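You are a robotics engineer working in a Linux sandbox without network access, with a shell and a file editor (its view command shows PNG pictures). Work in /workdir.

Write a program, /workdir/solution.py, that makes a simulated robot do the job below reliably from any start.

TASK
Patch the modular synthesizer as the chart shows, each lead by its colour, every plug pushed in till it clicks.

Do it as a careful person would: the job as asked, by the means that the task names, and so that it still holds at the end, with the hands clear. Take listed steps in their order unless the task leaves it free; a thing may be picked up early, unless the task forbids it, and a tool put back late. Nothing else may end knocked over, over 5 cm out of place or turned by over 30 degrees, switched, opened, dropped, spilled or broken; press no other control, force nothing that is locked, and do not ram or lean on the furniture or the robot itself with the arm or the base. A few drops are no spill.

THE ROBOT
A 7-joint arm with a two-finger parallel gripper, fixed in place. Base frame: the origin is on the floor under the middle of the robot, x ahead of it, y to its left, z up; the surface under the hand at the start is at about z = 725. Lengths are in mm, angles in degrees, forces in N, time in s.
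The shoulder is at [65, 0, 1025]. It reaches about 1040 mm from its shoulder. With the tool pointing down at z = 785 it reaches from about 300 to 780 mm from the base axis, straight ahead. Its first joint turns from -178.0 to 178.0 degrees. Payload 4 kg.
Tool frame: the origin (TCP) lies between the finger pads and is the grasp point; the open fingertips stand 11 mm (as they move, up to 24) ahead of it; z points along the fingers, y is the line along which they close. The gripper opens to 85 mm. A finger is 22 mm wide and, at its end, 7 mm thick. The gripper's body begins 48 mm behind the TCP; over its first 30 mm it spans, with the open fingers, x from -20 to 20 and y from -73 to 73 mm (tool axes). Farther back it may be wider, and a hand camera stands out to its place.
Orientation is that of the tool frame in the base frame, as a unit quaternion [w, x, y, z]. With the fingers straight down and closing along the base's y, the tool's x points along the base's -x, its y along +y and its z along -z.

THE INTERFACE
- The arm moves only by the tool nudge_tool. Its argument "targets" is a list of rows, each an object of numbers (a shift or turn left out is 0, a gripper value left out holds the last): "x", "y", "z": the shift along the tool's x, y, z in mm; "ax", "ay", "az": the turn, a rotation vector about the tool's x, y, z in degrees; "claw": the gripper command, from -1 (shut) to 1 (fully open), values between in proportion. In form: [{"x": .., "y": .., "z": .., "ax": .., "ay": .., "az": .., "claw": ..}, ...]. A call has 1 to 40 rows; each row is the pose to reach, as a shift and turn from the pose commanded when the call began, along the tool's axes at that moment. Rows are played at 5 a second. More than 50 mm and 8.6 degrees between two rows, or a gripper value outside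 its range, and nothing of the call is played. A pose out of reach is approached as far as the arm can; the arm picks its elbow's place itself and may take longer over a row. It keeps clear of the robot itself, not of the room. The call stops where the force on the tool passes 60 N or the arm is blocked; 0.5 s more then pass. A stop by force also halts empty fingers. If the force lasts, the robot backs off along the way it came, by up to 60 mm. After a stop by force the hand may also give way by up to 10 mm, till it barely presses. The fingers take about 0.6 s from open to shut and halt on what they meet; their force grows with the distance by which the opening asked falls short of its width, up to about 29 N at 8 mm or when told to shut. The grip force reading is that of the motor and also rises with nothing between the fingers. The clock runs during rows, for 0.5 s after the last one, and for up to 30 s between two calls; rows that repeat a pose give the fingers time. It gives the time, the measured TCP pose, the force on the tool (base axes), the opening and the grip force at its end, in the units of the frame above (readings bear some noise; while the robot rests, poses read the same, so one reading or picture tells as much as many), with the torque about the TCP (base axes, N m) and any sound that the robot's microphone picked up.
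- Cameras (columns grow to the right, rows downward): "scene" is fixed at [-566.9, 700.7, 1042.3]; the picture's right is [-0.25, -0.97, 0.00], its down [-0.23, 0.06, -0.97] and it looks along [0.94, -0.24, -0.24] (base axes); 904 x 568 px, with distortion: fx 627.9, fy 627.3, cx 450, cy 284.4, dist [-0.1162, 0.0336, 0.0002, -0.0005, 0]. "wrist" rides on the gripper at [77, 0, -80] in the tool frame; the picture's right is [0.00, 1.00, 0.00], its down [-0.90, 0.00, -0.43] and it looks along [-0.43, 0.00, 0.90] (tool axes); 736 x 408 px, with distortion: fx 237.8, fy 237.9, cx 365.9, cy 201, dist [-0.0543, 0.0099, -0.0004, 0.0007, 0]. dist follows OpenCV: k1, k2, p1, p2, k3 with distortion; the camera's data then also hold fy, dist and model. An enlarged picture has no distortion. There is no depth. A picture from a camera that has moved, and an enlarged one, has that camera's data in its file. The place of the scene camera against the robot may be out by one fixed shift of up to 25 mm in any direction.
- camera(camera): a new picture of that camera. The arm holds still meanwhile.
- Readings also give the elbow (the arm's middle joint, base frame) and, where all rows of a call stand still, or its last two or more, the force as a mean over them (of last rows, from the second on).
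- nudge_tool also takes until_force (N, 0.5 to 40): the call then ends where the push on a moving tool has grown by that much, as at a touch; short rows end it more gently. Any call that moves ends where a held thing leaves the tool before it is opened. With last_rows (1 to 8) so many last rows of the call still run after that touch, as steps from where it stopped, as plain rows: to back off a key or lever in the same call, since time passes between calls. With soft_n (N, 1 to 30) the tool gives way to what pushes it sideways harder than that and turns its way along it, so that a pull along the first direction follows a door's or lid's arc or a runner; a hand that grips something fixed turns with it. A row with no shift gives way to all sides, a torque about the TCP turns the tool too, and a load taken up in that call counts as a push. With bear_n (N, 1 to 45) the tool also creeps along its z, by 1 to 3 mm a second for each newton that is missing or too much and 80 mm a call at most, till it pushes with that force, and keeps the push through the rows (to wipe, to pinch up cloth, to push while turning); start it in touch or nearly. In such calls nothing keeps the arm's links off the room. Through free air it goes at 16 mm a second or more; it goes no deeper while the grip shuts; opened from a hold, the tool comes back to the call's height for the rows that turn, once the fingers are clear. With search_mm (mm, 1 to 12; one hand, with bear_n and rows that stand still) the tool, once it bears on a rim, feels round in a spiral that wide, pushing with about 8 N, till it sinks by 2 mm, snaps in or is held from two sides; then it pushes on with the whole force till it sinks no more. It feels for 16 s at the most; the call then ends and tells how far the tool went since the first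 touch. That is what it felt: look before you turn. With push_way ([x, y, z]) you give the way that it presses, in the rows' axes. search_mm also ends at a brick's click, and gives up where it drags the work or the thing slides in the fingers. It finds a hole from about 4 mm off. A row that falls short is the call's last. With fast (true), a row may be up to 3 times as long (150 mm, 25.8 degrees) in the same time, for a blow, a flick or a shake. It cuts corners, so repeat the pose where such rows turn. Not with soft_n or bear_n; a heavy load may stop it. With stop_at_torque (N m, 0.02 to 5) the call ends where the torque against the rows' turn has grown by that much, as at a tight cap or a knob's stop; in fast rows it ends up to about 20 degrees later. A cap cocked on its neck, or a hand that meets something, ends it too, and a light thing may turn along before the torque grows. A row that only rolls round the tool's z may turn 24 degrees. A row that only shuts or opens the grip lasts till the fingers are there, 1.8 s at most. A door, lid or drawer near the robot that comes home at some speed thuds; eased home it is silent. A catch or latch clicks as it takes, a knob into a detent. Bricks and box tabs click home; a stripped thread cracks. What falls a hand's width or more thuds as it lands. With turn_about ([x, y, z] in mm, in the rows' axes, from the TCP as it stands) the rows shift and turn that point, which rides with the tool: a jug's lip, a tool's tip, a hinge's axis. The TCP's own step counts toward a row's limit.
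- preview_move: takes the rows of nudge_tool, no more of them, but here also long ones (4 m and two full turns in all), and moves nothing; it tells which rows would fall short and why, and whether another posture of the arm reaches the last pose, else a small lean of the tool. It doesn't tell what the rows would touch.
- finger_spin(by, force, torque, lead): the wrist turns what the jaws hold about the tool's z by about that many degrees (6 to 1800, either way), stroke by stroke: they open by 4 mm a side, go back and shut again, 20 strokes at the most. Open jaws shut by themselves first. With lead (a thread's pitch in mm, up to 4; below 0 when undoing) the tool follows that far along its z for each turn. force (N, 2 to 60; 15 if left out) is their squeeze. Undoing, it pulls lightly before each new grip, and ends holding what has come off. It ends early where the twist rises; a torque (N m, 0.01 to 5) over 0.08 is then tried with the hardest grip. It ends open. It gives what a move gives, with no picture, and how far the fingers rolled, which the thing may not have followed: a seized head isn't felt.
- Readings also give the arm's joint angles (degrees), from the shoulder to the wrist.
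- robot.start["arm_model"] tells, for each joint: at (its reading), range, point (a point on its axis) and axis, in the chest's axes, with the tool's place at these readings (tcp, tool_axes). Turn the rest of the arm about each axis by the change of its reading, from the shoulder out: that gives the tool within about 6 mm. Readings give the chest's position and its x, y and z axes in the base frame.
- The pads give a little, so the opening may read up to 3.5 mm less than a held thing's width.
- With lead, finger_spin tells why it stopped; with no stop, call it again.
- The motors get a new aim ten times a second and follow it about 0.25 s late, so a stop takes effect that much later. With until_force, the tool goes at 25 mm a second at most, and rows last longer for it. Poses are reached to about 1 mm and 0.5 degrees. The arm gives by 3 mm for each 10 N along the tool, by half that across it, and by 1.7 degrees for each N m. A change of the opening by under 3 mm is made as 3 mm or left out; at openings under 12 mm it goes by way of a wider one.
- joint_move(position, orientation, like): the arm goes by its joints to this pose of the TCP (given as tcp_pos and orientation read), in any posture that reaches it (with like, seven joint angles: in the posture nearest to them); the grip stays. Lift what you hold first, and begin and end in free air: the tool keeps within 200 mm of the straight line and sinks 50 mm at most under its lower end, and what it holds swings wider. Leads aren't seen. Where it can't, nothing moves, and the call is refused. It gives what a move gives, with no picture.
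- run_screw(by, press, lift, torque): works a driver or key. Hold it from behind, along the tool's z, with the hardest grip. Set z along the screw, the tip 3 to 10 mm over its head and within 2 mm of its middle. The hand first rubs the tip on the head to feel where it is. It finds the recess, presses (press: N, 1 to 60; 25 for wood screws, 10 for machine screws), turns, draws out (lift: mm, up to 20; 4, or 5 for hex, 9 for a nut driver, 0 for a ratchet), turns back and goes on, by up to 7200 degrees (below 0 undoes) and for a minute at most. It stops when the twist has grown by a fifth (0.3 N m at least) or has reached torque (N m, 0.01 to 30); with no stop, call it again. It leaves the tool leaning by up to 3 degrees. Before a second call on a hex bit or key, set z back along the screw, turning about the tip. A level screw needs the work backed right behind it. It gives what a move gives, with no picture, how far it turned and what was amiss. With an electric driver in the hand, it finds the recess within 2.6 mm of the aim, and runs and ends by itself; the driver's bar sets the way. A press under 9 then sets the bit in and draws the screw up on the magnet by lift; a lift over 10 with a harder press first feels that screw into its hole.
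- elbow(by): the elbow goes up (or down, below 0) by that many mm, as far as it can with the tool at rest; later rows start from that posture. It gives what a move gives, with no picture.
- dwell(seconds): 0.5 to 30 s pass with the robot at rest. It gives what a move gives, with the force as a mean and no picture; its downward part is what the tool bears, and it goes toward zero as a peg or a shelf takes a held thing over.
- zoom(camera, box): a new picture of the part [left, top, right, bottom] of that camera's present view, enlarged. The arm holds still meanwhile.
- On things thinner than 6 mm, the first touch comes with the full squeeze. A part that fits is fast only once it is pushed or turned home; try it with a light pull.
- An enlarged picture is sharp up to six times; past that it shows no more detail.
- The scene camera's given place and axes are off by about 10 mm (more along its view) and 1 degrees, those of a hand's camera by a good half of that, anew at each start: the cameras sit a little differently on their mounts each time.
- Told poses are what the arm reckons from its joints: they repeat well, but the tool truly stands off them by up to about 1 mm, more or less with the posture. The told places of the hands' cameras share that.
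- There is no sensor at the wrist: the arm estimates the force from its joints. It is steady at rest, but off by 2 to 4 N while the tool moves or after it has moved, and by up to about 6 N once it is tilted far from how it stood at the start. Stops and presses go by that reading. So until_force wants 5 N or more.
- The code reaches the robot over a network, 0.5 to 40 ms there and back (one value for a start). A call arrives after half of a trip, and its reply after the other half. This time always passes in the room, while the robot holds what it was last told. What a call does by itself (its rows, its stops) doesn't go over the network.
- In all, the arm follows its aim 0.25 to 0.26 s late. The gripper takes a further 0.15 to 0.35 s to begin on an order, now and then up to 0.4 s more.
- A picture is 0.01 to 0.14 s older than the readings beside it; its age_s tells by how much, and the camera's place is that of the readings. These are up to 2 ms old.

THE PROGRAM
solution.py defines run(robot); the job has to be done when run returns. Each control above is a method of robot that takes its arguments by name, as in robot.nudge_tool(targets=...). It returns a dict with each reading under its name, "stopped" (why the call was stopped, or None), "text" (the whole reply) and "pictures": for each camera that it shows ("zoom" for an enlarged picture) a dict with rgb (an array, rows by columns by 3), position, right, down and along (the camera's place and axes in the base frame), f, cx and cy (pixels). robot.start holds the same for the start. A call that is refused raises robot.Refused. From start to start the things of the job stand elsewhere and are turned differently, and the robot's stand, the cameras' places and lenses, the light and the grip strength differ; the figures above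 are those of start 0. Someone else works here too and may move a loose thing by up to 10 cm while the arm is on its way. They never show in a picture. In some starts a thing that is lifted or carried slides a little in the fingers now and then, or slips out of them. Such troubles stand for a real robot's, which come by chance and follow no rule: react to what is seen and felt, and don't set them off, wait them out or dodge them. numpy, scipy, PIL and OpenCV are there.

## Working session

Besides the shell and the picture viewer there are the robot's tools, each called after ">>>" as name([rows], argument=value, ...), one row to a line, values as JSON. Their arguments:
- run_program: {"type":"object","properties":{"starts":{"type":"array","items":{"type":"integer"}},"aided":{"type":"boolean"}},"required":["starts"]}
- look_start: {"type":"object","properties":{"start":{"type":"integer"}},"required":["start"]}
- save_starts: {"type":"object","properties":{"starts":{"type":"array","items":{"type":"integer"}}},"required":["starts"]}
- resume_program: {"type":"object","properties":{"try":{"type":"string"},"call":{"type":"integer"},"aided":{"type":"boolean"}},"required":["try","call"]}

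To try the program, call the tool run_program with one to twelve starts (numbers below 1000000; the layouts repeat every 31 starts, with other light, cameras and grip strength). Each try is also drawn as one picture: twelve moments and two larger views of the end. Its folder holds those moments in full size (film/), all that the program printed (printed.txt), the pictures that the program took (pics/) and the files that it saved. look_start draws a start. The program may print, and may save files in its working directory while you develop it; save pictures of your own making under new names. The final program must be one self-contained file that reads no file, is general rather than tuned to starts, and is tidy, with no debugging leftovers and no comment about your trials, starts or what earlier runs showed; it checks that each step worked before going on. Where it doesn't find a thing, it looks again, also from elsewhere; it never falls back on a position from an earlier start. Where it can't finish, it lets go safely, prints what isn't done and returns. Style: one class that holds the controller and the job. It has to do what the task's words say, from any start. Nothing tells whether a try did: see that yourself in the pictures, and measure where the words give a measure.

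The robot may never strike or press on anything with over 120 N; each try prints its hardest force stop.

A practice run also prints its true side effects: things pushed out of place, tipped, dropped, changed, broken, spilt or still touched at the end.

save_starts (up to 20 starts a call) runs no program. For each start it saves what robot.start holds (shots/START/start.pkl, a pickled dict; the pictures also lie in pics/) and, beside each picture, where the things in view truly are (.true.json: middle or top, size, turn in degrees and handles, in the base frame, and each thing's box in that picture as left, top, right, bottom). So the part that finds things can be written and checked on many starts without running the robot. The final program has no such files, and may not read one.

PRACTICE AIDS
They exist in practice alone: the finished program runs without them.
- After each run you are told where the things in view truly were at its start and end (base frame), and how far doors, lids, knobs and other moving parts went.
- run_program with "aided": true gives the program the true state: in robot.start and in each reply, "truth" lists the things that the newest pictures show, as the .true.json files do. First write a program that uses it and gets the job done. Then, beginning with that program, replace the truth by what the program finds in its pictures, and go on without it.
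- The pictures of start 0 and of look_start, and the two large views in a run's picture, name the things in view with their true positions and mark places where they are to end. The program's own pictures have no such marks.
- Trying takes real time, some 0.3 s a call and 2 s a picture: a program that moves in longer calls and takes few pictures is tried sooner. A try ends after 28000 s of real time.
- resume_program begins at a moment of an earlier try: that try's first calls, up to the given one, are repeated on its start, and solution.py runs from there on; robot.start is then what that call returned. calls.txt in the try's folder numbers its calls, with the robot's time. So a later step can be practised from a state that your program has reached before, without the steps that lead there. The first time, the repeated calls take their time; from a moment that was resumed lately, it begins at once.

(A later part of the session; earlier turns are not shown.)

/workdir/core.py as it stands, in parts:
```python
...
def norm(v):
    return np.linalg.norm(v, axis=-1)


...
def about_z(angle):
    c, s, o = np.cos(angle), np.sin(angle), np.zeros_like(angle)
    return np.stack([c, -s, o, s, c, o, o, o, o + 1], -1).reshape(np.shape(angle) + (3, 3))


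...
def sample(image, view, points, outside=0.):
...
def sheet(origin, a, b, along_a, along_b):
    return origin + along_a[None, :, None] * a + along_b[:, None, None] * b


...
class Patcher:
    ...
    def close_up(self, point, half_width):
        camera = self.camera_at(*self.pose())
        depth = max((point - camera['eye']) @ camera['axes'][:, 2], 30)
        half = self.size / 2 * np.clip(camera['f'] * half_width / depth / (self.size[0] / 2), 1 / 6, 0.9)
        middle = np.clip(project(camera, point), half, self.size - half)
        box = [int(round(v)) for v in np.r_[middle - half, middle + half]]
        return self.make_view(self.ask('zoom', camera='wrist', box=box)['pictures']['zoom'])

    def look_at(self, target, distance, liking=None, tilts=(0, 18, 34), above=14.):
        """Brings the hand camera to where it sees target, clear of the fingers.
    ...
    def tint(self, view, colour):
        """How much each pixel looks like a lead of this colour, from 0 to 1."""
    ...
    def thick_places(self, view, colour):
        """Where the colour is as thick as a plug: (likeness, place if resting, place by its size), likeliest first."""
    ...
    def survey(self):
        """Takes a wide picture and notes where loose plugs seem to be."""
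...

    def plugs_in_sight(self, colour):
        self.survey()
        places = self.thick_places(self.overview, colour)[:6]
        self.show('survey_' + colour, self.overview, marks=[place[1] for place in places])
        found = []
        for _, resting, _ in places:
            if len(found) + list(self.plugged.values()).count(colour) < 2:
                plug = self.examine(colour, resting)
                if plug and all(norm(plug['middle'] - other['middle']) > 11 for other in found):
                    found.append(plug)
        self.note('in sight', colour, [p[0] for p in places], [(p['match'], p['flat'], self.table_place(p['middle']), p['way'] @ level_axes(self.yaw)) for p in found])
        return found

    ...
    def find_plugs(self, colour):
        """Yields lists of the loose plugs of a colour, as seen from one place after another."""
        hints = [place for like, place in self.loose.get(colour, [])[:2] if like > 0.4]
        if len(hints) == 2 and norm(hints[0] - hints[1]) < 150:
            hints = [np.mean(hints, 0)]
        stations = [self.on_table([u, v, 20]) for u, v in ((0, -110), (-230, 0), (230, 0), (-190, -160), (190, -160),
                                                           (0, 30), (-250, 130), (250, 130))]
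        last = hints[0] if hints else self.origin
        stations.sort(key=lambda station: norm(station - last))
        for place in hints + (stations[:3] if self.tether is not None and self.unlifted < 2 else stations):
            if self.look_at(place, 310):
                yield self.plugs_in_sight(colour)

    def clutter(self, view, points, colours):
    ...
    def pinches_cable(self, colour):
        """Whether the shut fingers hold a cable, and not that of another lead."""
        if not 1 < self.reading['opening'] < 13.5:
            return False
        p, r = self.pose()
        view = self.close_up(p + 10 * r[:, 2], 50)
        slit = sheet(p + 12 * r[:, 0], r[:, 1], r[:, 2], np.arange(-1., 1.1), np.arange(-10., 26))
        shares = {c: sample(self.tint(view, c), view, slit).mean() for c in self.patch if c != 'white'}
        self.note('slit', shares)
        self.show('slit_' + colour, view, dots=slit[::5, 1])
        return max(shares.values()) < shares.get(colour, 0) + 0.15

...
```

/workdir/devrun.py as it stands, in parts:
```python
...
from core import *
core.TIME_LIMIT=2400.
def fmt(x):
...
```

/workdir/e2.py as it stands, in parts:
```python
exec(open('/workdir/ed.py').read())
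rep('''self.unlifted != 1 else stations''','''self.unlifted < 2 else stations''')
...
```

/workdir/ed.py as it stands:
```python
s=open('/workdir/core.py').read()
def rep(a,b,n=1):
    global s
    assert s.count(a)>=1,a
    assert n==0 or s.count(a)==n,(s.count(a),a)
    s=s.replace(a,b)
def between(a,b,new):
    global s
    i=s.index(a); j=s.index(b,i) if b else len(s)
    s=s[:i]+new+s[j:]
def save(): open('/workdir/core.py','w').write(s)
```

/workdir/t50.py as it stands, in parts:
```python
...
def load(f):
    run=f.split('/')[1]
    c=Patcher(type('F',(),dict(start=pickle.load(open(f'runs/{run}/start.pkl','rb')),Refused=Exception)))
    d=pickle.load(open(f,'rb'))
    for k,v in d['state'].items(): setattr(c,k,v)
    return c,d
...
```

View /workdir/m.jpg

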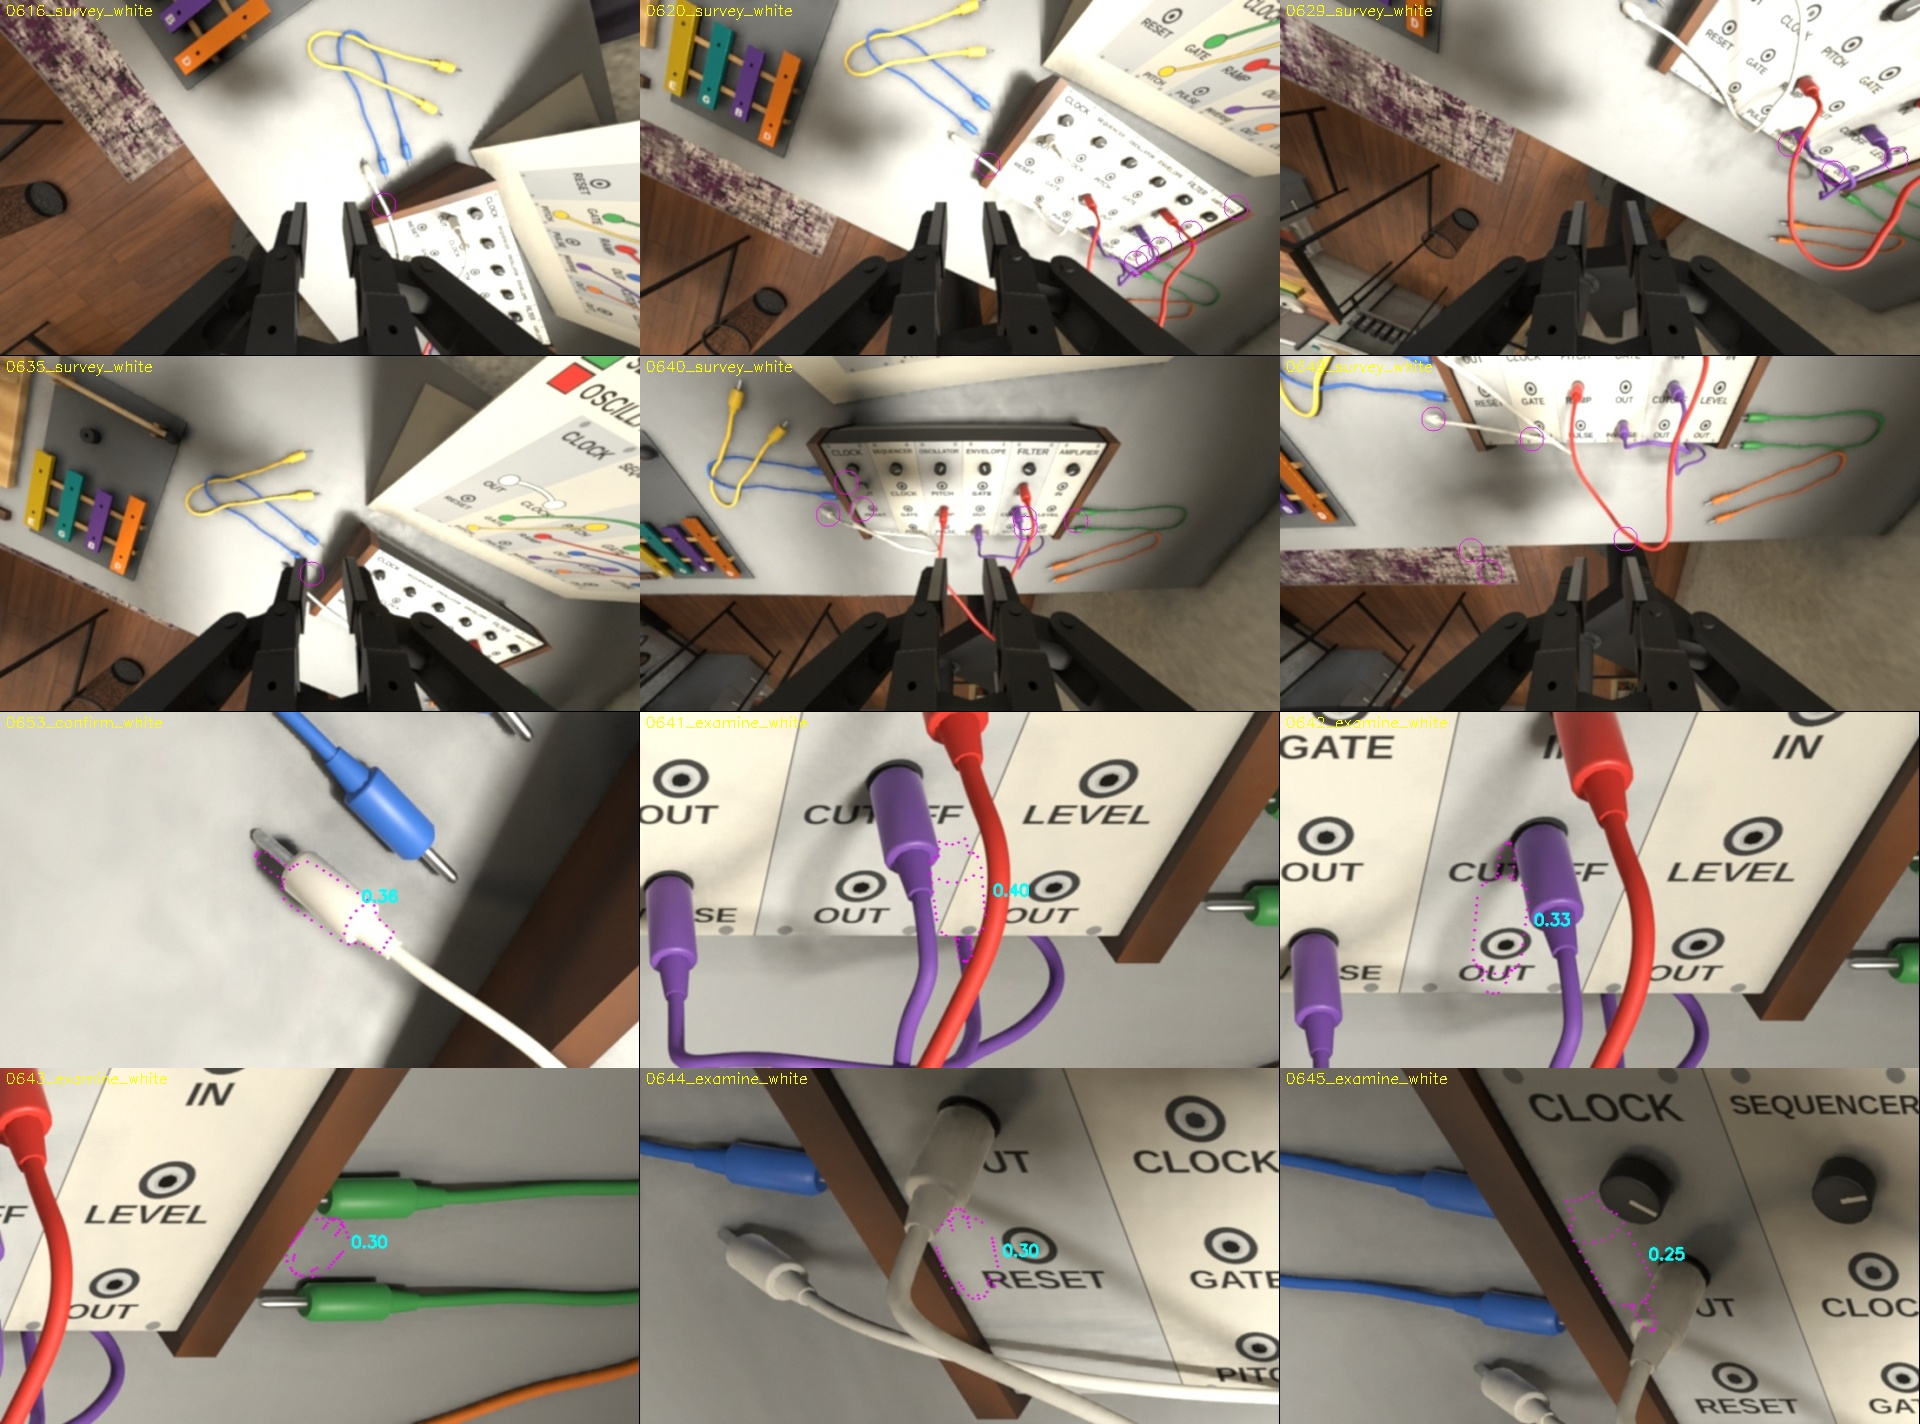

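```bash
cd /workdir; python - <<'E'
import glob,re
for lg in sorted(glob.glob('runs/02[0-3]_*/log.txt')):
    col=None;op=None
    for l in open(lg):
        w=l.split()
        if len(w)>2 and w[1]=='=====': col=w[2]
        if len(w)>2 and w[1] in('pinched','shut'): op=w[2]
        if len(w)>2 and w[1]=='slit':
            d={k:round(float(v),2) for k,v in re.findall(r"'(\w+)': np.float32\(([^)]*)\)",l) if float(v)>0.03}
            print(lg[5:-8],w[0],col,op,d)
E
```

```text
021_start31 139 green 2.30 {'green': 0.63}
022_start45 845 blue 2.40 {'blue': 0.27}
022_start47 156 orange 2.80 {'orange': 0.91}
022_start47 614 purple 2.80 {'purple': 0.91}
022_start47 724 purple 2.80 {'purple': 0.43}
022_start47 855 yellow 2.80 {'yellow': 0.83}
022_start48 291 red 2.40 {'red': 0.6, 'orange': 0.08}
022_start49 709 yellow 2.80 {'yellow': 0.66, 'orange': 0.19}
022_start50 724 orange 2.90 {'red': 0.12, 'orange': 0.81}
022_start50 1043 green 2.90 {'green': 0.45}
022_start51 1588 yellow 2.90 {'green': 0.28, 'yellow': 0.54, 'orange': 0.05}
022_start52 455 green 2.90 {'green': 0.49}
022_start52 1394 blue 11.50 {'green': 0.29, 'blue': 0.69}
022_start53 294 yellow 3.10 {'yellow': 0.94}
022_start54 487 orange 2.40 {'red': 0.05, 'orange': 0.68}
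022_start54 979 blue 2.70 {'blue': 0.18}
022_start54 1395 yellow 2.70 {'yellow': 0.58}
022_start55 405 white 3.20 {}
022_start55 852 purple 2.80 {'red': 0.06, 'orange': 0.4}
022_start55 933 purple 4.80 {'red': 0.05, 'purple': 0.26, 'orange': 0.24}
022_start56 818 red 2.40 {'red': 0.71}
022_start56 932 red 2.40 {'blue': 0.06, 'orange': 0.61}
022_start56 1089 red 2.90 {'red': 0.79}
023_start26 218 white 2.90 {}
023_start26 473 red 2.60 {'red': 0.9}
023_start27 348 white 2.40 {'yellow': 0.13}
023_start28 326 orange 5.90 {'red': 0.18, 'orange': 0.45}
023_start29 253 purple 2.90 {'purple': 0.48}
023_start29 775 green 2.90 {'green': 0.7}
023_start4 212 green 2.80 {'green': 0.42}
023_start4 580 purple 2.40 {'purple': 0.85}
023_start45 587 red 2.80 {'red': 0.69}
023_start46 166 blue 2.70 {'blue': 0.73}
023_start50 129 green 2.90 {'green': 0.64}
023_start50 319 red 2.40 {'red': 0.82}
023_start51 212 purple 3.60 {'purple': 0.7}
023_start51 292 purple 12.00 {'purple': 0.45}
023_start51 489 red 2.10 {'red': 0.55}
023_start56 385 white 2.40 {'yellow': 0.41, 'orange': 0.27}
023_start56 491 white 2.90 {'yellow': 0.15, 'orange': 0.06}
023_start56 588 white 2.40 {'yellow': 0.35}
023_start56 686 white 2.40 {'yellow': 0.44}
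023_start56 782 white 2.40 {'yellow': 0.59, 'orange': 0.04}
023_start56 886 white 1.90 {'yellow': 0.19, 'orange': 0.04}
```

```bash
cd /workdir; cat > t55.py <<'E'
from t50 import *
import glob
for f in sorted(glob.glob('runs/02[23]_*/d/*slit_*.pkl')):
    col=f.split('_')[-1][:-4]
    if col not in('white','yellow','orange'): continue
    c,d=load(f); v=d['view']; p,r=v['pose']
    slit = sheet(p + 12 * r[:, 0], r[:, 1], r[:, 2], np.arange(-1., 1.1), np.arange(-10., 26))
    t=sample(np.maximum(c.tint(v,'yellow'),c.tint(v,'orange')),v,slit); s=sample(v['hsv'][...,1].copy(),v,slit)
    print(f[5:],'%.2f'%t.mean(),[round(float((t*(s>k)).mean()),2) for k in(.3,.4,.5,.6)])
E
python t55.py
```

```text
022_start47/d/0156_slit_orange.pkl 0.91 [0.91, 0.91, 0.91, 0.9]
022_start47/d/0855_slit_yellow.pkl 0.85 [0.85, 0.83, 0.81, 0.79]
022_start49/d/0709_slit_yellow.pkl 0.82 [0.82, 0.82, 0.79, 0.67]
022_start50/d/0724_slit_orange.pkl 0.81 [0.81, 0.81, 0.79, 0.72]
022_start51/d/1588_slit_yellow.pkl 0.58 [0.58, 0.57, 0.54, 0.53]
022_start53/d/0294_slit_yellow.pkl 0.94 [0.94, 0.94, 0.94, 0.94]
022_start54/d/0487_slit_orange.pkl 0.68 [0.68, 0.68, 0.68, 0.68]
022_start54/d/1395_slit_yellow.pkl 0.58 [0.58, 0.58, 0.58, 0.58]
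022_start55/d/0405_slit_white.pkl 0.00 [0.0, 0.0, 0.0, 0.0]
023_start26/d/0218_slit_white.pkl 0.00 [0.0, 0.0, 0.0, 0.0]
023_start27/d/0348_slit_white.pkl 0.13 [0.01, 0.0, 0.0, 0.0]
023_start28/d/0326_slit_orange.pkl 0.45 [0.45, 0.45, 0.45, 0.33]
023_start56/d/0385_slit_white.pkl 0.64 [0.64, 0.48, 0.0, 0.0]
023_start56/d/0491_slit_white.pkl 0.20 [0.16, 0.0, 0.0, 0.0]
023_start56/d/0588_slit_white.pkl 0.35 [0.25, 0.0, 0.0, 0.0]
023_start56/d/0686_slit_white.pkl 0.44 [0.32, 0.0, 0.0, 0.0]
023_start56/d/0782_slit_white.pkl 0.62 [0.59, 0.06, 0.0, 0.0]
023_start56/d/0886_slit_white.pkl 0.23 [0.06, 0.04, 0.03, 0.02]
```

```bash
cd /workdir; cat > /tmp/e.py <<'E'
exec(open('/workdir/ed.py').read())
rep('''        shares = {c: sample(self.tint(view, c), view, slit).mean() for c in self.patch if c != 'white'}
''','''        tints = {c: sample(self.tint(view, c), view, slit) for c in self.patch if c != 'white'}
        vivid = sample(view['hsv'], view, slit)[..., 1] > 0.5 * (colour == 'white')
        shares = {c: np.mean(tint * vivid) for c, tint in tints.items()}
''')
rep('''    def plugs_in_sight(self, colour):
        self.survey()
        places = self.thick_places(self.overview, colour)[:6]
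''','''    def plugs_in_sight(self, colour, middle):
        """The loose plugs of a colour that show from here. White ones drown in a wide picture's glare."""
        self.survey()
        places = self.thick_places(self.overview, colour)[:6]
        if colour == 'white':
            closer = self.thick_places(self.close_up(middle, 200), colour)[:4]
            places = closer + [a for a in places if all(norm(a[1] - b[1]) > 18 for b in closer)][:3]
            places.sort(key=lambda place: -place[0])
''')
rep('''        for place in hints + (stations[:3] if self.tether is not None and self.unlifted < 2 else stations):
            if self.look_at(place, 310):
                yield self.plugs_in_sight(colour)
''','''        side = about_z(2.4 * self.unlifted) @ [0.45, 0, 1]
        for place in hints + (stations[:3] if self.tether is not None and self.unlifted < 2 else stations):
            if self.look_at(place, 310, lambda t, r: 0.8 * between(t, side) * bool(self.unlifted)):
                yield self.plugs_in_sight(colour, place)
''')
save()
E
python /tmp/e.py; python build.py; sed -i 's/TIME_LIMIT=2400./TIME_LIMIT=3200./' devrun.py; cat > t56.py <<'E'
from t50 import *
c,d=load('runs/023_start56/d/0385_slit_white.pkl'); v=d['view']
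c.close_up=lambda *a: v; c.pose=lambda: v['pose']; c.reading=dict(opening=2.4); c.note=print
print(c.pinches_cable('white'),c.pinches_cable('red'))
print(about_z(2.4*0)@[.45,0,1],about_z(2.4*3)@[.45,0,1])
E
python t56.py; cat solution.py; ls mode.txt
```

```text
unused in way_to_table {'cost'}
unused in go_over {'cost'}
unused in go_over_jack {'cost'}
UNDEFINED in swings {'product'}
undefined attrs set() unused set()
lines 2142 long 31
slit {'green': np.float32(0.0), 'yellow': np.float32(0.0002633515), 'red': np.float32(0.0), 'blue': np.float32(0.0), 'purple': np.float32(0.0), 'orange': np.float32(0.0042317226)}
slit {'green': np.float32(0.0), 'yellow': np.float32(0.41485056), 'red': np.float32(0.0), 'blue': np.float32(0.0), 'purple': np.float32(0.0), 'orange': np.float32(0.27430236)}
True False
[0.45 0.   1.  ] [0.27375809 0.35715054 1.        ]
import sys
sys.path.insert(0,'/workdir')
from devrun import run
ls: cannot access 'mode.txt': No such file or directory
```

>>> run_program(starts=[57,58,59,60,61,62,63,64,65,66,67,68])

```text
start 57: the program ran to its end; ended at 1941 s after 1329 calls; force stops 0; side effects: none; picture: runs/024_start57/film.png
truly, at the start (base frame, mm): patch lead middle [350.0, 448.0, 729.0]; patch plug middle [356.0, 339.0, 731.0], turned -114.0 degrees; patch plug middle [392.0, 340.0, 731.0], turned 165.0 degrees; patch lead middle [595.0, 460.0, 728.0]; patch plug middle [606.0, 348.0, 731.0], turned 34.0 degrees; patch plug middle [643.0, 358.0, 731.0], turned 67.0 degrees; patch lead middle [394.0, -215.0, 728.0]; patch plug middle [380.0, -103.0, 731.0], turned 148.0 degrees; patch plug middle [418.0, -104.0, 731.0], turned 154.0 degrees; patch lead middle [300.0, 379.0, 730.0]; patch plug middle [262.0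, 268.0, 731.0], turned -12.0 degrees; patch plug middle [301.0, 270.0, 731.0], turned -11.0 degrees; patch lead middle [517.0, -239.0, 728.0]; patch plug middle [466.0, -138.0, 731.0], turned 49.0 degrees; patch plug middle [502.0, -127.0, 731.0], turned 41.0 degrees; patch lead middle [474.0, 472.0, 728.0]
truly, at the end (base frame, mm): patch lead middle [454.0, 211.0, 796.0]; patch plug middle [515.0, 193.0, 804.0], turned -80.0 degrees; patch plug middle [510.0, 242.0, 804.0], turned 100.0 degrees; patch lead middle [433.0, 134.0, 808.0]; patch plug middle [519.0, 143.0, 804.0], turned 7.0 degrees; patch plug middle [440.0, 186.0, 777.0], turned -131.0 degrees; patch lead middle [448.0, 121.0, 800.0]; patch plug middle [524.0, 93.0, 804.0], turned -170.0 degrees; patch plug middle [477.0, 189.0, 791.0], turned -25.0 degrees; patch lead middle [476.0, 147.0, 809.0]; patch plug middle [482.0, 139.0, 791.0], turned -156.0 degrees; patch plug middle [529.0, 44.0, 804.0], turned -69.0 degrees; patch lead middle [415.0, 45.0, 781.0]; patch plug middle [491.0, 40.0, 790.0], turned 115.0 degrees; patch plug middle [449.0, 86.0, 777.0], turned -151.0 degrees; patch lead middle [418.0, 31.0, 811.0]
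All 14 plugs are in.
t 1941 real 4140 cpu 214 calls 1329

start 58: the program ran to its end; ended at 1562 s after 1076 calls; force stops 0; side effects: none; picture: runs/024_start58/film.png
truly, at the start (base frame, mm): patch lead middle [45.0, 652.0, 728.0]; patch plug middle [113.0, 560.0, 731.0], turned 149.0 degrees; patch plug middle [139.0, 587.0, 731.0], turned -149.0 degrees; patch lead middle [193.0, 777.0, 728.0]; patch plug middle [279.0, 704.0, 731.0], turned 77.0 degrees; patch plug middle [299.0, 737.0, 731.0], turned 113.0 degrees; patch lead middle [605.0, 167.0, 728.0]; patch plug middle [502.0, 215.0, 731.0], turned -155.0 degrees; patch plug middle [524.0, 246.0, 731.0], turned -148.0 degrees; patch lead middle [10.0, 447.0, 723.0]; patch plug middle [113.0, 400.0, 731.0], turned -102.0 degrees; patch plug middle [121.0, 437.0, 731.0], turned -104.0 degrees; patch lead middle [689.0, 273.0, 728.0]; patch plug middle [576.0, 284.0, 731.0], turned 107.0 degrees; patch plug middle [586.0, 321.0, 731.0], turned 99.0 degrees; patch lead middle [131.0, 732.0, 728.0]
truly, at the end (base frame, mm): patch lead middle [257.0, 513.0, 791.0]; patch plug middle [303.0, 560.0, 805.0], turned 30.0 degrees; patch plug middle [332.0, 519.0, 805.0], turned 58.0 degrees; patch lead middle [289.0, 416.0, 859.0]; patch plug middle [271.0, 475.0, 777.0], turned -4.0 degrees; patch plug middle [361.0, 479.0, 804.0], turned 35.0 degrees; patch lead middle [316.0, 408.0, 873.0]; patch plug middle [390.0, 438.0, 804.0], turned 145.0 degrees; patch plug middle [301.0, 497.0, 790.0], turned -14.0 degrees; patch lead middle [396.0, 476.0, 824.0]; patch plug middle [331.0, 457.0, 790.0], turned 166.0 degrees; patch plug middle [420.0, 397.0, 804.0], turned -11.0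 degrees; patch lead middle [349.0, 318.0, 820.0]; patch plug middle [329.0, 394.0, 777.0], turned -24.0 degrees; patch plug middle [389.0, 375.0, 790.0], turned -57.0 degrees; patch lead middle [350.0, 339.0, 789.0]
All 14 plugs are in.
t 1562 real 3061 cpu 172 calls 1076

start 59: the program ran to its end; ended at 1304 s after 927 calls; force stops 0; side effects: none; picture: runs/024_start59/film.png
truly, at the start (base frame, mm): patch lead middle [423.0, 388.0, 728.0]; patch plug middle [380.0, 283.0, 731.0], turned 96.0 degrees; patch plug middle [417.0, 275.0, 731.0], turned 153.0 degrees; patch lead middle [612.0, 411.0, 728.0]; patch plug middle [563.0, 309.0, 731.0], turned 2.0 degrees; patch plug middle [599.0, 298.0, 731.0], turned 36.0 degrees; patch lead middle [276.0, -236.0, 728.0]; patch plug middle [285.0, -123.0, 731.0], turned 123.0 degrees; patch plug middle [322.0, -132.0, 731.0], turned 141.0 degrees; patch lead middle [267.0, 302.0, 728.0]; patch plug middle [247.0, 190.0, 731.0], turned 155.0 degrees; patch plug middle [285.0, 190.0, 731.0], turned 166.0 degrees; patch lead middle [479.0, -250.0, 728.0]; patch plug middle [500.0, -139.0, 731.0], turned 12.0 degrees; patch plug middle [536.0, -152.0, 731.0], turned 4.0 degrees; patch lead middle [503.0, 418.0, 728.0]
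truly, at the end (base frame, mm): patch lead middle [462.0, 132.0, 820.0]; patch plug middle [528.0, 195.0, 804.0], turned -12.0 degrees; patch plug middle [529.0, 145.0, 804.0], turned 141.0 degrees; patch lead middle [428.0, 76.0, 845.0]; patch plug middle [529.0, 95.0, 805.0], turned -1.0 degrees; patch plug middle [454.0, 144.0, 777.0], turned 84.0 degrees; patch lead middle [552.0, 111.0, 826.0]; patch plug middle [531.0, 45.0, 804.0], turned 111.0 degrees; patch plug middle [491.0, 145.0, 790.0], turned -105.0 degrees; patch lead middle [461.0, 33.0, 793.0]; patch plug middle [532.0, -5.0, 804.0], turned -63.0 degrees; patch plug middle [492.0, 95.0, 790.0], turned -57.0 degrees; patch lead middle [406.0, 1.0, 835.0]; patch plug middle [456.0, 44.0, 777.0], turned 68.0 degrees; patch plug middle [494.0, -5.0, 790.0], turned -70.0 degrees; patch lead middle [420.0, 0.0, 858.0]
All 14 plugs are in.
t 1304 real 2695 cpu 138 calls 927

start 60: the program ran to its end; ended at 3265 s after 3277 calls; force stops 0; side effects: none; picture: runs/024_start60/film.png
truly, at the start (base frame, mm): patch lead middle [311.0, 318.0, 728.0]; patch plug middle [329.0, 206.0, 731.0], turned 163.0 degrees; patch plug middle [365.0, 218.0, 731.0], turned -173.0 degrees; patch lead middle [528.0, 354.0, 728.0]; patch plug middle [560.0, 245.0, 731.0], turned 24.0 degrees; patch plug middle [595.0, 263.0, 731.0], turned 28.0 degrees; patch lead middle [469.0, -334.0, 728.0]; patch plug middle [395.0, -248.0, 731.0], turned 179.0 degrees; patch plug middle [428.0, -229.0, 731.0], turned -173.0 degrees; patch lead middle [339.0, 192.0, 730.0]; patch plug middle [275.0, 101.0, 731.0], turned 130.0 degrees; patch plug middle [308.0, 83.0, 731.0], turned 123.0 degrees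; patch lead middle [545.0, -339.0, 728.0]; patch plug middle [495.0, -237.0, 731.0], turned 49.0 degrees; patch plug middle [532.0, -226.0, 731.0], turned 40.0 degrees; patch lead middle [498.0, 382.0, 729.0]
truly, at the end (base frame, mm): patch lead middle [424.0, 285.0, 731.0]; patch plug middle [372.0, 253.0, 732.0], turned -151.0 degrees; patch plug middle [343.0, 191.0, 732.0], turned -97.0 degrees; patch lead middle [517.0, 342.0, 728.0]; patch plug middle [554.0, 235.0, 731.0], turned 78.0 degrees; patch plug middle [593.0, 258.0, 731.0], turned 44.0 degrees; patch lead middle [361.0, -200.0, 729.0]; patch plug middle [353.0, -305.0, 732.0], turned 103.0 degrees; patch plug middle [453.0, -266.0, 731.0], turned 52.0 degrees; patch lead middle [304.0, 255.0, 730.0]; patch plug middle [316.0, 370.0, 732.0], turned -138.0 degrees; patch plug middle [301.0, 332.0, 736.0], turned 48.0 degrees; patch lead middle [550.0, -331.0, 728.0]; patch plug middle [496.0, -234.0, 731.0], turned 26.0 degrees; patch plug middle [526.0, -218.0, 731.0], turned 83.0 degrees; patch lead middle [379.0, 304.0, 729.0]
Not done: the white lead is not in the jack at column 1, row 1; the white lead is not in the jack at column 2, row 1; the green lead is not in the jack at column 2, row 2; the green lead is not in the jack at column 4, row 1; the yellow lead is not in the jack at column 2, row 3; the yellow lead is not in the jack at column 3, row 1; the red lead is not in the jack at column 3, row 2; the red lead is not in the jack at column 5, row 1; the blue lead is not in the jack at column 4, row 2; the blue lead is not in the jack at column 6, row 2; the purple lead is not in the jack at column 4, row 3; the purple lead is not in the jack at column 5, row 2; the orange lead is not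 in the jack at column 5, row 3; the orange lead is not in the jack at column 6, row 1.
t 3265 real 6833 cpu 738 calls 3277

start 61: the program ran to its end; ended at 1907 s after 1368 calls; force stops 0; side effects: none; picture: runs/024_start61/film.png
truly, at the start (base frame, mm): patch lead middle [42.0, 659.0, 728.0]; patch plug middle [116.0, 574.0, 731.0], turned 174.0 degrees; patch plug middle [139.0, 604.0, 731.0], turned -136.0 degrees; patch lead middle [184.0, 765.0, 728.0]; patch plug middle [257.0, 682.0, 731.0], turned 58.0 degrees; patch plug middle [283.0, 707.0, 731.0], turned -155.0 degrees; patch lead middle [524.0, 114.0, 728.0]; patch plug middle [439.0, 190.0, 731.0], turned 148.0 degrees; patch plug middle [469.0, 213.0, 731.0], turned -152.0 degrees; patch lead middle [98.0, 480.0, 728.0]; patch plug middle [175.0, 397.0, 731.0], turned -152.0 degrees; patch plug middle [198.0, 427.0, 731.0], turned -141.0 degrees; patch lead middle [617.0, 204.0, 728.0]; patch plug middle [549.0, 295.0, 731.0], turned 59.0 degrees; patch plug middle [583.0, 312.0, 731.0], turned 51.0 degrees; patch lead middle [116.0, 728.0, 728.0]
truly, at the end (base frame, mm): patch lead middle [265.0, 504.0, 789.0]; patch plug middle [304.0, 564.0, 804.0], turned -51.0 degrees; patch plug middle [333.0, 524.0, 804.0], turned 56.0 degrees; patch lead middle [291.0, 410.0, 809.0]; patch plug middle [362.0, 483.0, 804.0], turned 41.0 degrees; patch plug middle [272.0, 480.0, 777.0], turned 104.0 degrees; patch lead middle [306.0, 431.0, 805.0]; patch plug middle [303.0, 502.0, 790.0], turned 66.0 degrees; patch plug middle [391.0, 443.0, 805.0], turned -154.0 degrees; patch lead middle [324.0, 407.0, 794.0]; patch plug middle [420.0, 402.0, 805.0], turned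 -104.0 degrees; patch plug middle [332.0, 461.0, 790.0], turned -14.0 degrees; patch lead middle [326.0, 337.0, 789.0]; patch plug middle [330.0, 399.0, 777.0], turned -40.0 degrees; patch plug middle [390.0, 380.0, 791.0], turned 103.0 degrees; patch lead middle [416.0, 423.0, 848.0]
All 14 plugs are in.
t 1907 real 3813 cpu 182 calls 1368

start 62: the program ran to its end; ended at 1459 s after 943 calls; force stops 0; side effects: none; picture: runs/024_start62/film.png
truly, at the start (base frame, mm): patch lead middle [-40.0, 581.0, 728.0]; patch plug middle [54.0, 517.0, 731.0], turned 174.0 degrees; patch plug middle [70.0, 552.0, 731.0], turned -129.0 degrees; patch lead middle [135.0, 780.0, 728.0]; patch plug middle [180.0, 676.0, 731.0], turned 51.0 degrees; patch plug middle [212.0, 696.0, 731.0], turned 85.0 degrees; patch lead middle [288.0, 158.0, 728.0]; patch plug middle [221.0, 249.0, 731.0], turned 176.0 degrees; patch plug middle [255.0, 266.0, 731.0], turned -177.0 degrees; patch lead middle [-112.0, 497.0, 724.0]; patch plug middle [-5.0, 458.0, 731.0], turned -100.0 degrees; patch plug middle [1.0, 495.0, 731.0], turned -100.0 degrees; patch lead middle [527.0, 227.0, 728.0]; patch lead middle [54.0, 694.0, 728.0]; patch plug middle [106.0, 594.0, 731.0], turned 58.0 degrees; patch plug middle [136.0, 616.0, 731.0], turned 58.0 degrees
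truly, at the end (base frame, mm): patch lead middle [171.0, 447.0, 797.0]; patch plug middle [191.0, 518.0, 804.0], turned 38.0 degrees; patch plug middle [228.0, 484.0, 804.0], turned 107.0 degrees; patch lead middle [217.0, 387.0, 801.0]; patch plug middle [265.0, 450.0, 804.0], turned 41.0 degrees; patch plug middle [177.0, 429.0, 777.0], turned -112.0 degrees; patch lead middle [234.0, 367.0, 808.0]; patch plug middle [202.0, 456.0, 790.0], turned -20.0 degrees; patch plug middle [302.0, 416.0, 804.0], turned -140.0 degrees; patch lead middle [300.0, 452.0, 826.0]; patch plug middle [239.0, 423.0, 790.0], turned 152.0 degrees; patch plug middle [338.0, 383.0, 804.0], turned 12.0 degrees; patch lead middle [252.0, 307.0, 784.0]; patch plug middle [251.0, 361.0, 778.0], turned 25.0 degrees; patch plug middle [313.0, 355.0, 790.0], turned 135.0 degrees; patch lead middle [296.0, 350.0, 895.0]
All 14 plugs are in.
t 1459 real 3025 cpu 172 calls 943

start 63: the program ran to its end; ended at 1658 s after 1107 calls; force stops 0; side effects: none; picture: runs/024_start63/film.png
truly, at the start (base frame, mm): patch lead middle [543.0, 415.0, 729.0]; patch plug middle [472.0, 321.0, 731.0], turned 149.0 degrees; patch plug middle [507.0, 315.0, 731.0], turned 145.0 degrees; patch lead middle [638.0, 436.0, 728.0]; patch plug middle [660.0, 325.0, 731.0], turned 43.0 degrees; patch plug middle [695.0, 339.0, 731.0], turned 83.0 degrees; patch lead middle [533.0, -215.0, 728.0]; patch plug middle [518.0, -103.0, 731.0], turned 146.0 degrees; patch plug middle [556.0, -104.0, 731.0], turned 154.0 degrees; patch lead middle [401.0, 299.0, 728.0]; patch plug middle [429.0, 190.0, 731.0], turned 179.0 degrees; patch plug middle [464.0, 205.0, 731.0], turned -170.0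 degrees; patch lead middle [596.0, -228.0, 728.0]; patch plug middle [619.0, -117.0, 731.0], turned 11.0 degrees; patch plug middle [654.0, -131.0, 731.0], turned 3.0 degrees; patch lead middle [562.0, 449.0, 729.0]
truly, at the end (base frame, mm): patch lead middle [592.0, 142.0, 831.0]; patch plug middle [614.0, 227.0, 804.0], turned -5.0 degrees; patch plug middle [614.0, 177.0, 804.0], turned -138.0 degrees; patch lead middle [513.0, 114.0, 859.0]; patch plug middle [613.0, 126.0, 805.0], turned 10.0 degrees; patch plug middle [538.0, 177.0, 777.0], turned 70.0 degrees; patch lead middle [640.0, 145.0, 823.0]; patch plug middle [613.0, 77.0, 804.0], turned 119.0 degrees; patch plug middle [576.0, 177.0, 790.0], turned -73.0 degrees; patch lead middle [616.0, 121.0, 821.0]; patch plug middle [576.0, 127.0, 790.0], turned 130.0 degrees; patch plug middle [613.0, 27.0, 804.0], turned -24.0 degrees; patch lead middle [516.0, 9.0, 784.0]; patch plug middle [576.0, 27.0, 790.0], turned -148.0 degrees; patch plug middle [538.0, 77.0, 777.0], turned -57.0 degrees; patch lead middle [514.0, 26.0, 788.0]
All 14 plugs are in.
t 1658 real 3430 cpu 164 calls 1107

start 64: the program ran to its end; ended at 1505 s after 1053 calls; force stops 0; side effects: none; picture: runs/024_start64/film.png
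truly, at the start (base frame, mm): patch lead middle [370.0, 327.0, 728.0]; patch plug middle [341.0, 218.0, 731.0], turned 90.0 degrees; patch plug middle [379.0, 214.0, 731.0], turned 159.0 degrees; patch lead middle [602.0, 381.0, 728.0]; patch plug middle [553.0, 279.0, 731.0], turned 2.0 degrees; patch plug middle [590.0, 269.0, 731.0], turned 36.0 degrees; patch lead middle [423.0, -327.0, 728.0]; patch plug middle [410.0, -215.0, 731.0], turned 147.0 degrees; patch plug middle [448.0, -217.0, 731.0], turned 153.0 degrees; patch lead middle [306.0, 245.0, 728.0]; patch plug middle [264.0, 140.0, 731.0], turned 143.0 degrees; patch plug middle [301.0, 132.0, 731.0], turned 154.0 degrees; patch lead middle [511.0, -323.0, 728.0]; patch plug middle [499.0, -210.0, 731.0], turned 29.0 degrees; patch plug middle [537.0, -212.0, 731.0], turned 20.0 degrees; patch lead middle [447.0, 338.0, 728.0]
truly, at the end (base frame, mm): patch lead middle [391.0, 120.0, 801.0]; patch plug middle [454.0, 78.0, 804.0], turned -88.0 degrees; patch plug middle [455.0, 128.0, 805.0], turned -10.0 degrees; patch lead middle [379.0, -3.0, 820.0]; patch plug middle [378.0, 80.0, 778.0], turned -65.0 degrees; patch plug middle [452.0, 28.0, 804.0], turned 179.0 degrees; patch lead middle [373.0, 19.0, 809.0]; patch plug middle [416.0, 79.0, 790.0], turned 18.0 degrees; patch plug middle [450.0, -22.0, 804.0], turned -178.0 degrees; patch lead middle [401.0, 22.0, 809.0]; patch plug middle [414.0, 29.0, 790.0], turned 40.0 degrees; patch plug middle [448.0, -72.0, 804.0], turned -89.0 degrees; patch lead middle [343.0, -46.0, 788.0]; patch plug middle [411.0, -71.0, 790.0], turned 83.0 degrees; patch plug middle [375.0, -19.0, 777.0], turned -16.0 degrees; patch lead middle [458.0, -72.0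, 837.0]
All 14 plugs are in.
t 1505 real 3040 cpu 151 calls 1053

start 65: the program ran to its end; ended at 1815 s after 1191 calls; force stops 0; side effects: none; picture: runs/024_start65/film.png
truly, at the start (base frame, mm): patch lead middle [54.0, 652.0, 728.0]; patch plug middle [123.0, 562.0, 731.0], turned 101.0 degrees; patch plug middle [149.0, 589.0, 731.0], turned -149.0 degrees; patch lead middle [166.0, 743.0, 729.0]; patch plug middle [252.0, 674.0, 731.0], turned -99.0 degrees; patch plug middle [272.0, 699.0, 731.0], turned 63.0 degrees; patch lead middle [448.0, 220.0, 728.0]; patch plug middle [336.0, 242.0, 731.0], turned -134.0 degrees; patch plug middle [352.0, 277.0, 731.0], turned -132.0 degrees; patch lead middle [98.0, 521.0, 728.0]; patch plug middle [115.0, 412.0, 731.0], turned 175.0 degrees; patch plug middle [152.0, 420.0, 731.0], turned -177.0 degrees; patch lead middle [644.0, 249.0, 728.0]; patch plug middle [558.0, 322.0, 731.0], turned 72.0 degrees; patch plug middle [587.0, 347.0, 731.0], turned 64.0 degrees; patch lead middle [144.0, 688.0, 729.0]
truly, at the end (base frame, mm): patch lead middle [273.0, 473.0, 807.0]; patch plug middle [296.0, 556.0, 805.0], turned 52.0 degrees; patch plug middle [334.0, 523.0, 805.0], turned 77.0 degrees; patch lead middle [324.0, 419.0, 818.0]; patch plug middle [284.0, 467.0, 777.0], turned -69.0 degrees; patch plug middle [371.0, 489.0, 804.0], turned 45.0 degrees; patch lead middle [373.0, 517.0, 828.0]; patch plug middle [408.0, 456.0, 804.0], turned -37.0 degrees; patch plug middle [309.0, 495.0, 790.0], turned -86.0 degrees; patch lead middle [352.0, 407.0, 783.0]; patch plug middle [346.0, 462.0, 790.0], turned 14.0 degrees; patch plug middle [445.0, 423.0, 804.0], turned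 -90.0 degrees; patch lead middle [375.0, 321.0, 817.0]; patch plug middle [420.0, 395.0, 790.0], turned -103.0 degrees; patch plug middle [357.0, 400.0, 777.0], turned -74.0 degrees; patch lead middle [450.0, 437.0, 832.0]
All 14 plugs are in.
t 1815 real 4010 cpu 211 calls 1191

start 66: the program ran to its end; ended at 1508 s after 1037 calls; force stops 0; side effects: none; picture: runs/024_start66/film.png
truly, at the start (base frame, mm): patch lead middle [52.0, 494.0, 728.0]; patch plug middle [71.0, 383.0, 731.0], turned 124.0 degrees; patch plug middle [107.0, 395.0, 731.0], turned -170.0 degrees; patch lead middle [166.0, 709.0, 728.0]; patch plug middle [230.0, 616.0, 731.0], turned 61.0 degrees; patch plug middle [257.0, 642.0, 731.0], turned 122.0 degrees; patch lead middle [548.0, 57.0, 728.0]; patch plug middle [492.0, 155.0, 731.0], turned 170.0 degrees; patch plug middle [527.0, 168.0, 731.0], turned 176.0 degrees; patch lead middle [69.0, 402.0, 730.0]; patch plug middle [159.0, 333.0, 731.0], turned -142.0 degrees; patch plug middle [172.0, 369.0, 731.0], turned 159.0 degrees; patch lead middle [662.0, 194.0, 728.0]; patch lead middle [126.0, 644.0, 728.0]; patch plug middle [192.0, 552.0, 731.0], turned 66.0 degrees; patch plug middle [219.0, 579.0, 731.0], turned 66.0 degrees
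truly, at the end (base frame, mm): patch lead middle [250.0, 447.0, 797.0]; patch plug middle [294.0, 484.0, 804.0], turned 57.0 degrees; patch plug middle [328.0, 447.0, 804.0], turned 40.0 degrees; patch lead middle [299.0, 335.0, 863.0]; patch plug middle [362.0, 411.0, 804.0], turned 36.0 degrees; patch plug middle [273.0, 396.0, 777.0], turned 145.0 degrees; patch lead middle [319.0, 341.0, 807.0]; patch plug middle [396.0, 374.0, 804.0], turned -135.0 degrees; patch plug middle [300.0, 421.0, 790.0], turned -30.0 degrees; patch lead middle [384.0, 415.0, 821.0]; patch plug middle [430.0, 338.0, 804.0], turned -93.0 degrees; patch plug middle [335.0, 385.0, 790.0], turned -12.0 degrees; patch lead middle [320.0, 288.0, 787.0]; patch plug middle [341.0, 323.0, 777.0], turned -49.0 degrees; patch plug middle [403.0, 312.0, 790.0], turned -148.0 degrees; patch lead middle [348.0, 267.0, 805.0]
All 14 plugs are in.
t 1508 real 3043 cpu 162 calls 1037

start 67: the program ran to its end; ended at 1630 s after 1076 calls; force stops 0; side effects: none; picture: runs/024_start67/film.png
truly, at the start (base frame, mm): patch lead middle [507.0, 365.0, 728.0]; patch plug middle [532.0, 255.0, 731.0], turned 131.0 degrees; patch plug middle [567.0, 270.0, 731.0], turned -172.0 degrees; patch lead middle [724.0, 339.0, 728.0]; patch plug middle [698.0, 229.0, 731.0], turned 14.0 degrees; patch plug middle [736.0, 226.0, 731.0], turned 48.0 degrees; patch lead middle [621.0, -341.0, 730.0]; patch plug middle [546.0, -251.0, 731.0], turned -148.0 degrees; patch plug middle [579.0, -240.0, 731.0], turned -150.0 degrees; patch lead middle [415.0, 336.0, 728.0]; patch plug middle [433.0, 224.0, 731.0], turned 175.0 degrees; patch plug middle [469.0, 236.0, 731.0], turned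 -175.0 degrees; patch lead middle [687.0, -351.0, 729.0]; patch plug middle [657.0, -245.0, 731.0], turned -148.0 degrees; patch plug middle [693.0, -235.0, 731.0], turned 148.0 degrees; patch lead middle [609.0, 351.0, 728.0]
truly, at the end (base frame, mm): patch lead middle [571.0, 120.0, 792.0]; patch plug middle [636.0, 134.0, 804.0], turned -10.0 degrees; patch plug middle [633.0, 84.0, 804.0], turned 13.0 degrees; patch lead middle [540.0, 23.0, 805.0]; patch plug middle [558.0, 90.0, 777.0], turned -87.0 degrees; patch plug middle [629.0, 34.0, 804.0], turned -26.0 degrees; patch lead middle [573.0, 13.0, 830.0]; patch plug middle [625.0, -16.0, 804.0], turned 167.0 degrees; patch plug middle [595.0, 87.0, 792.0], turned -43.0 degrees; patch lead middle [649.0, -7.0, 827.0]; patch plug middle [622.0, -65.0, 804.0], turned -22.0 degrees; patch plug middle [591.0, 37.0, 790.0], turned -58.0 degrees; patch lead middle [509.0, -58.0, 780.0]; patch plug middle [583.0, -62.0, 791.0], turned -180.0 degrees; patch plug middle [550.0, -10.0, 777.0], turned -173.0 degrees; patch lead middle [529.0, -52.0, 795.0]
All 14 plugs are in.
t 1630 real 3840 cpu 156 calls 1076

start 68: the program ran to its end; ended at 1427 s after 922 calls; force stops 0; side effects: none; picture: runs/024_start68/film.png
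truly, at the start (base frame, mm): patch lead middle [197.0, 607.0, 730.0]; patch plug middle [234.0, 499.0, 731.0], turned 26.0 degrees; patch plug middle [264.0, 518.0, 731.0], turned 31.0 degrees; patch lead middle [244.0, 698.0, 728.0]; patch plug middle [341.0, 640.0, 731.0], turned 91.0 degrees; patch plug middle [355.0, 675.0, 731.0], turned 133.0 degrees; patch lead middle [619.0, 93.0, 729.0]; patch plug middle [583.0, 201.0, 731.0], turned -172.0 degrees; patch plug middle [621.0, 206.0, 731.0], turned -172.0 degrees; patch lead middle [135.0, 524.0, 728.0]; patch plug middle [189.0, 425.0, 731.0], turned -167.0 degrees; patch plug middle [219.0, 448.0, 731.0], turned -156.0 degrees; patch lead middle [720.0, 175.0, 728.0]; patch plug middle [645.0, 261.0, 731.0], turned 63.0 degrees; patch plug middle [678.0, 281.0, 731.0], turned 55.0 degrees; patch lead middle [196.0, 637.0, 730.0]
truly, at the end (base frame, mm): patch lead middle [322.0, 478.0, 805.0]; patch plug middle [407.0, 467.0, 804.0], turned -24.0 degrees; patch plug middle [372.0, 502.0, 804.0], turned -27.0 degrees; patch lead middle [393.0, 349.0, 807.0]; patch plug middle [443.0, 432.0, 804.0], turned 53.0 degrees; patch plug middle [355.0, 413.0, 777.0], turned 126.0 degrees; patch lead middle [397.0, 381.0, 803.0]; patch plug middle [381.0, 440.0, 790.0], turned 79.0 degrees; patch plug middle [478.0, 397.0, 805.0], turned 45.0 degrees; patch lead middle [445.0, 368.0, 807.0]; patch plug middle [514.0, 362.0, 805.0], turned 89.0 degrees; patch plug middle [417.0, 405.0, 790.0], turned -42.0 degrees; patch lead middle [440.0, 284.0, 786.0]; patch plug middle [426.0, 343.0, 778.0], turned 87.0 degrees; patch plug middle [488.0, 335.0, 790.0], turned 162.0 degrees; patch lead middle [430.0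, 283.0, 804.0]
All 14 plugs are in.
t 1427 real 3082 cpu 140 calls 922
```

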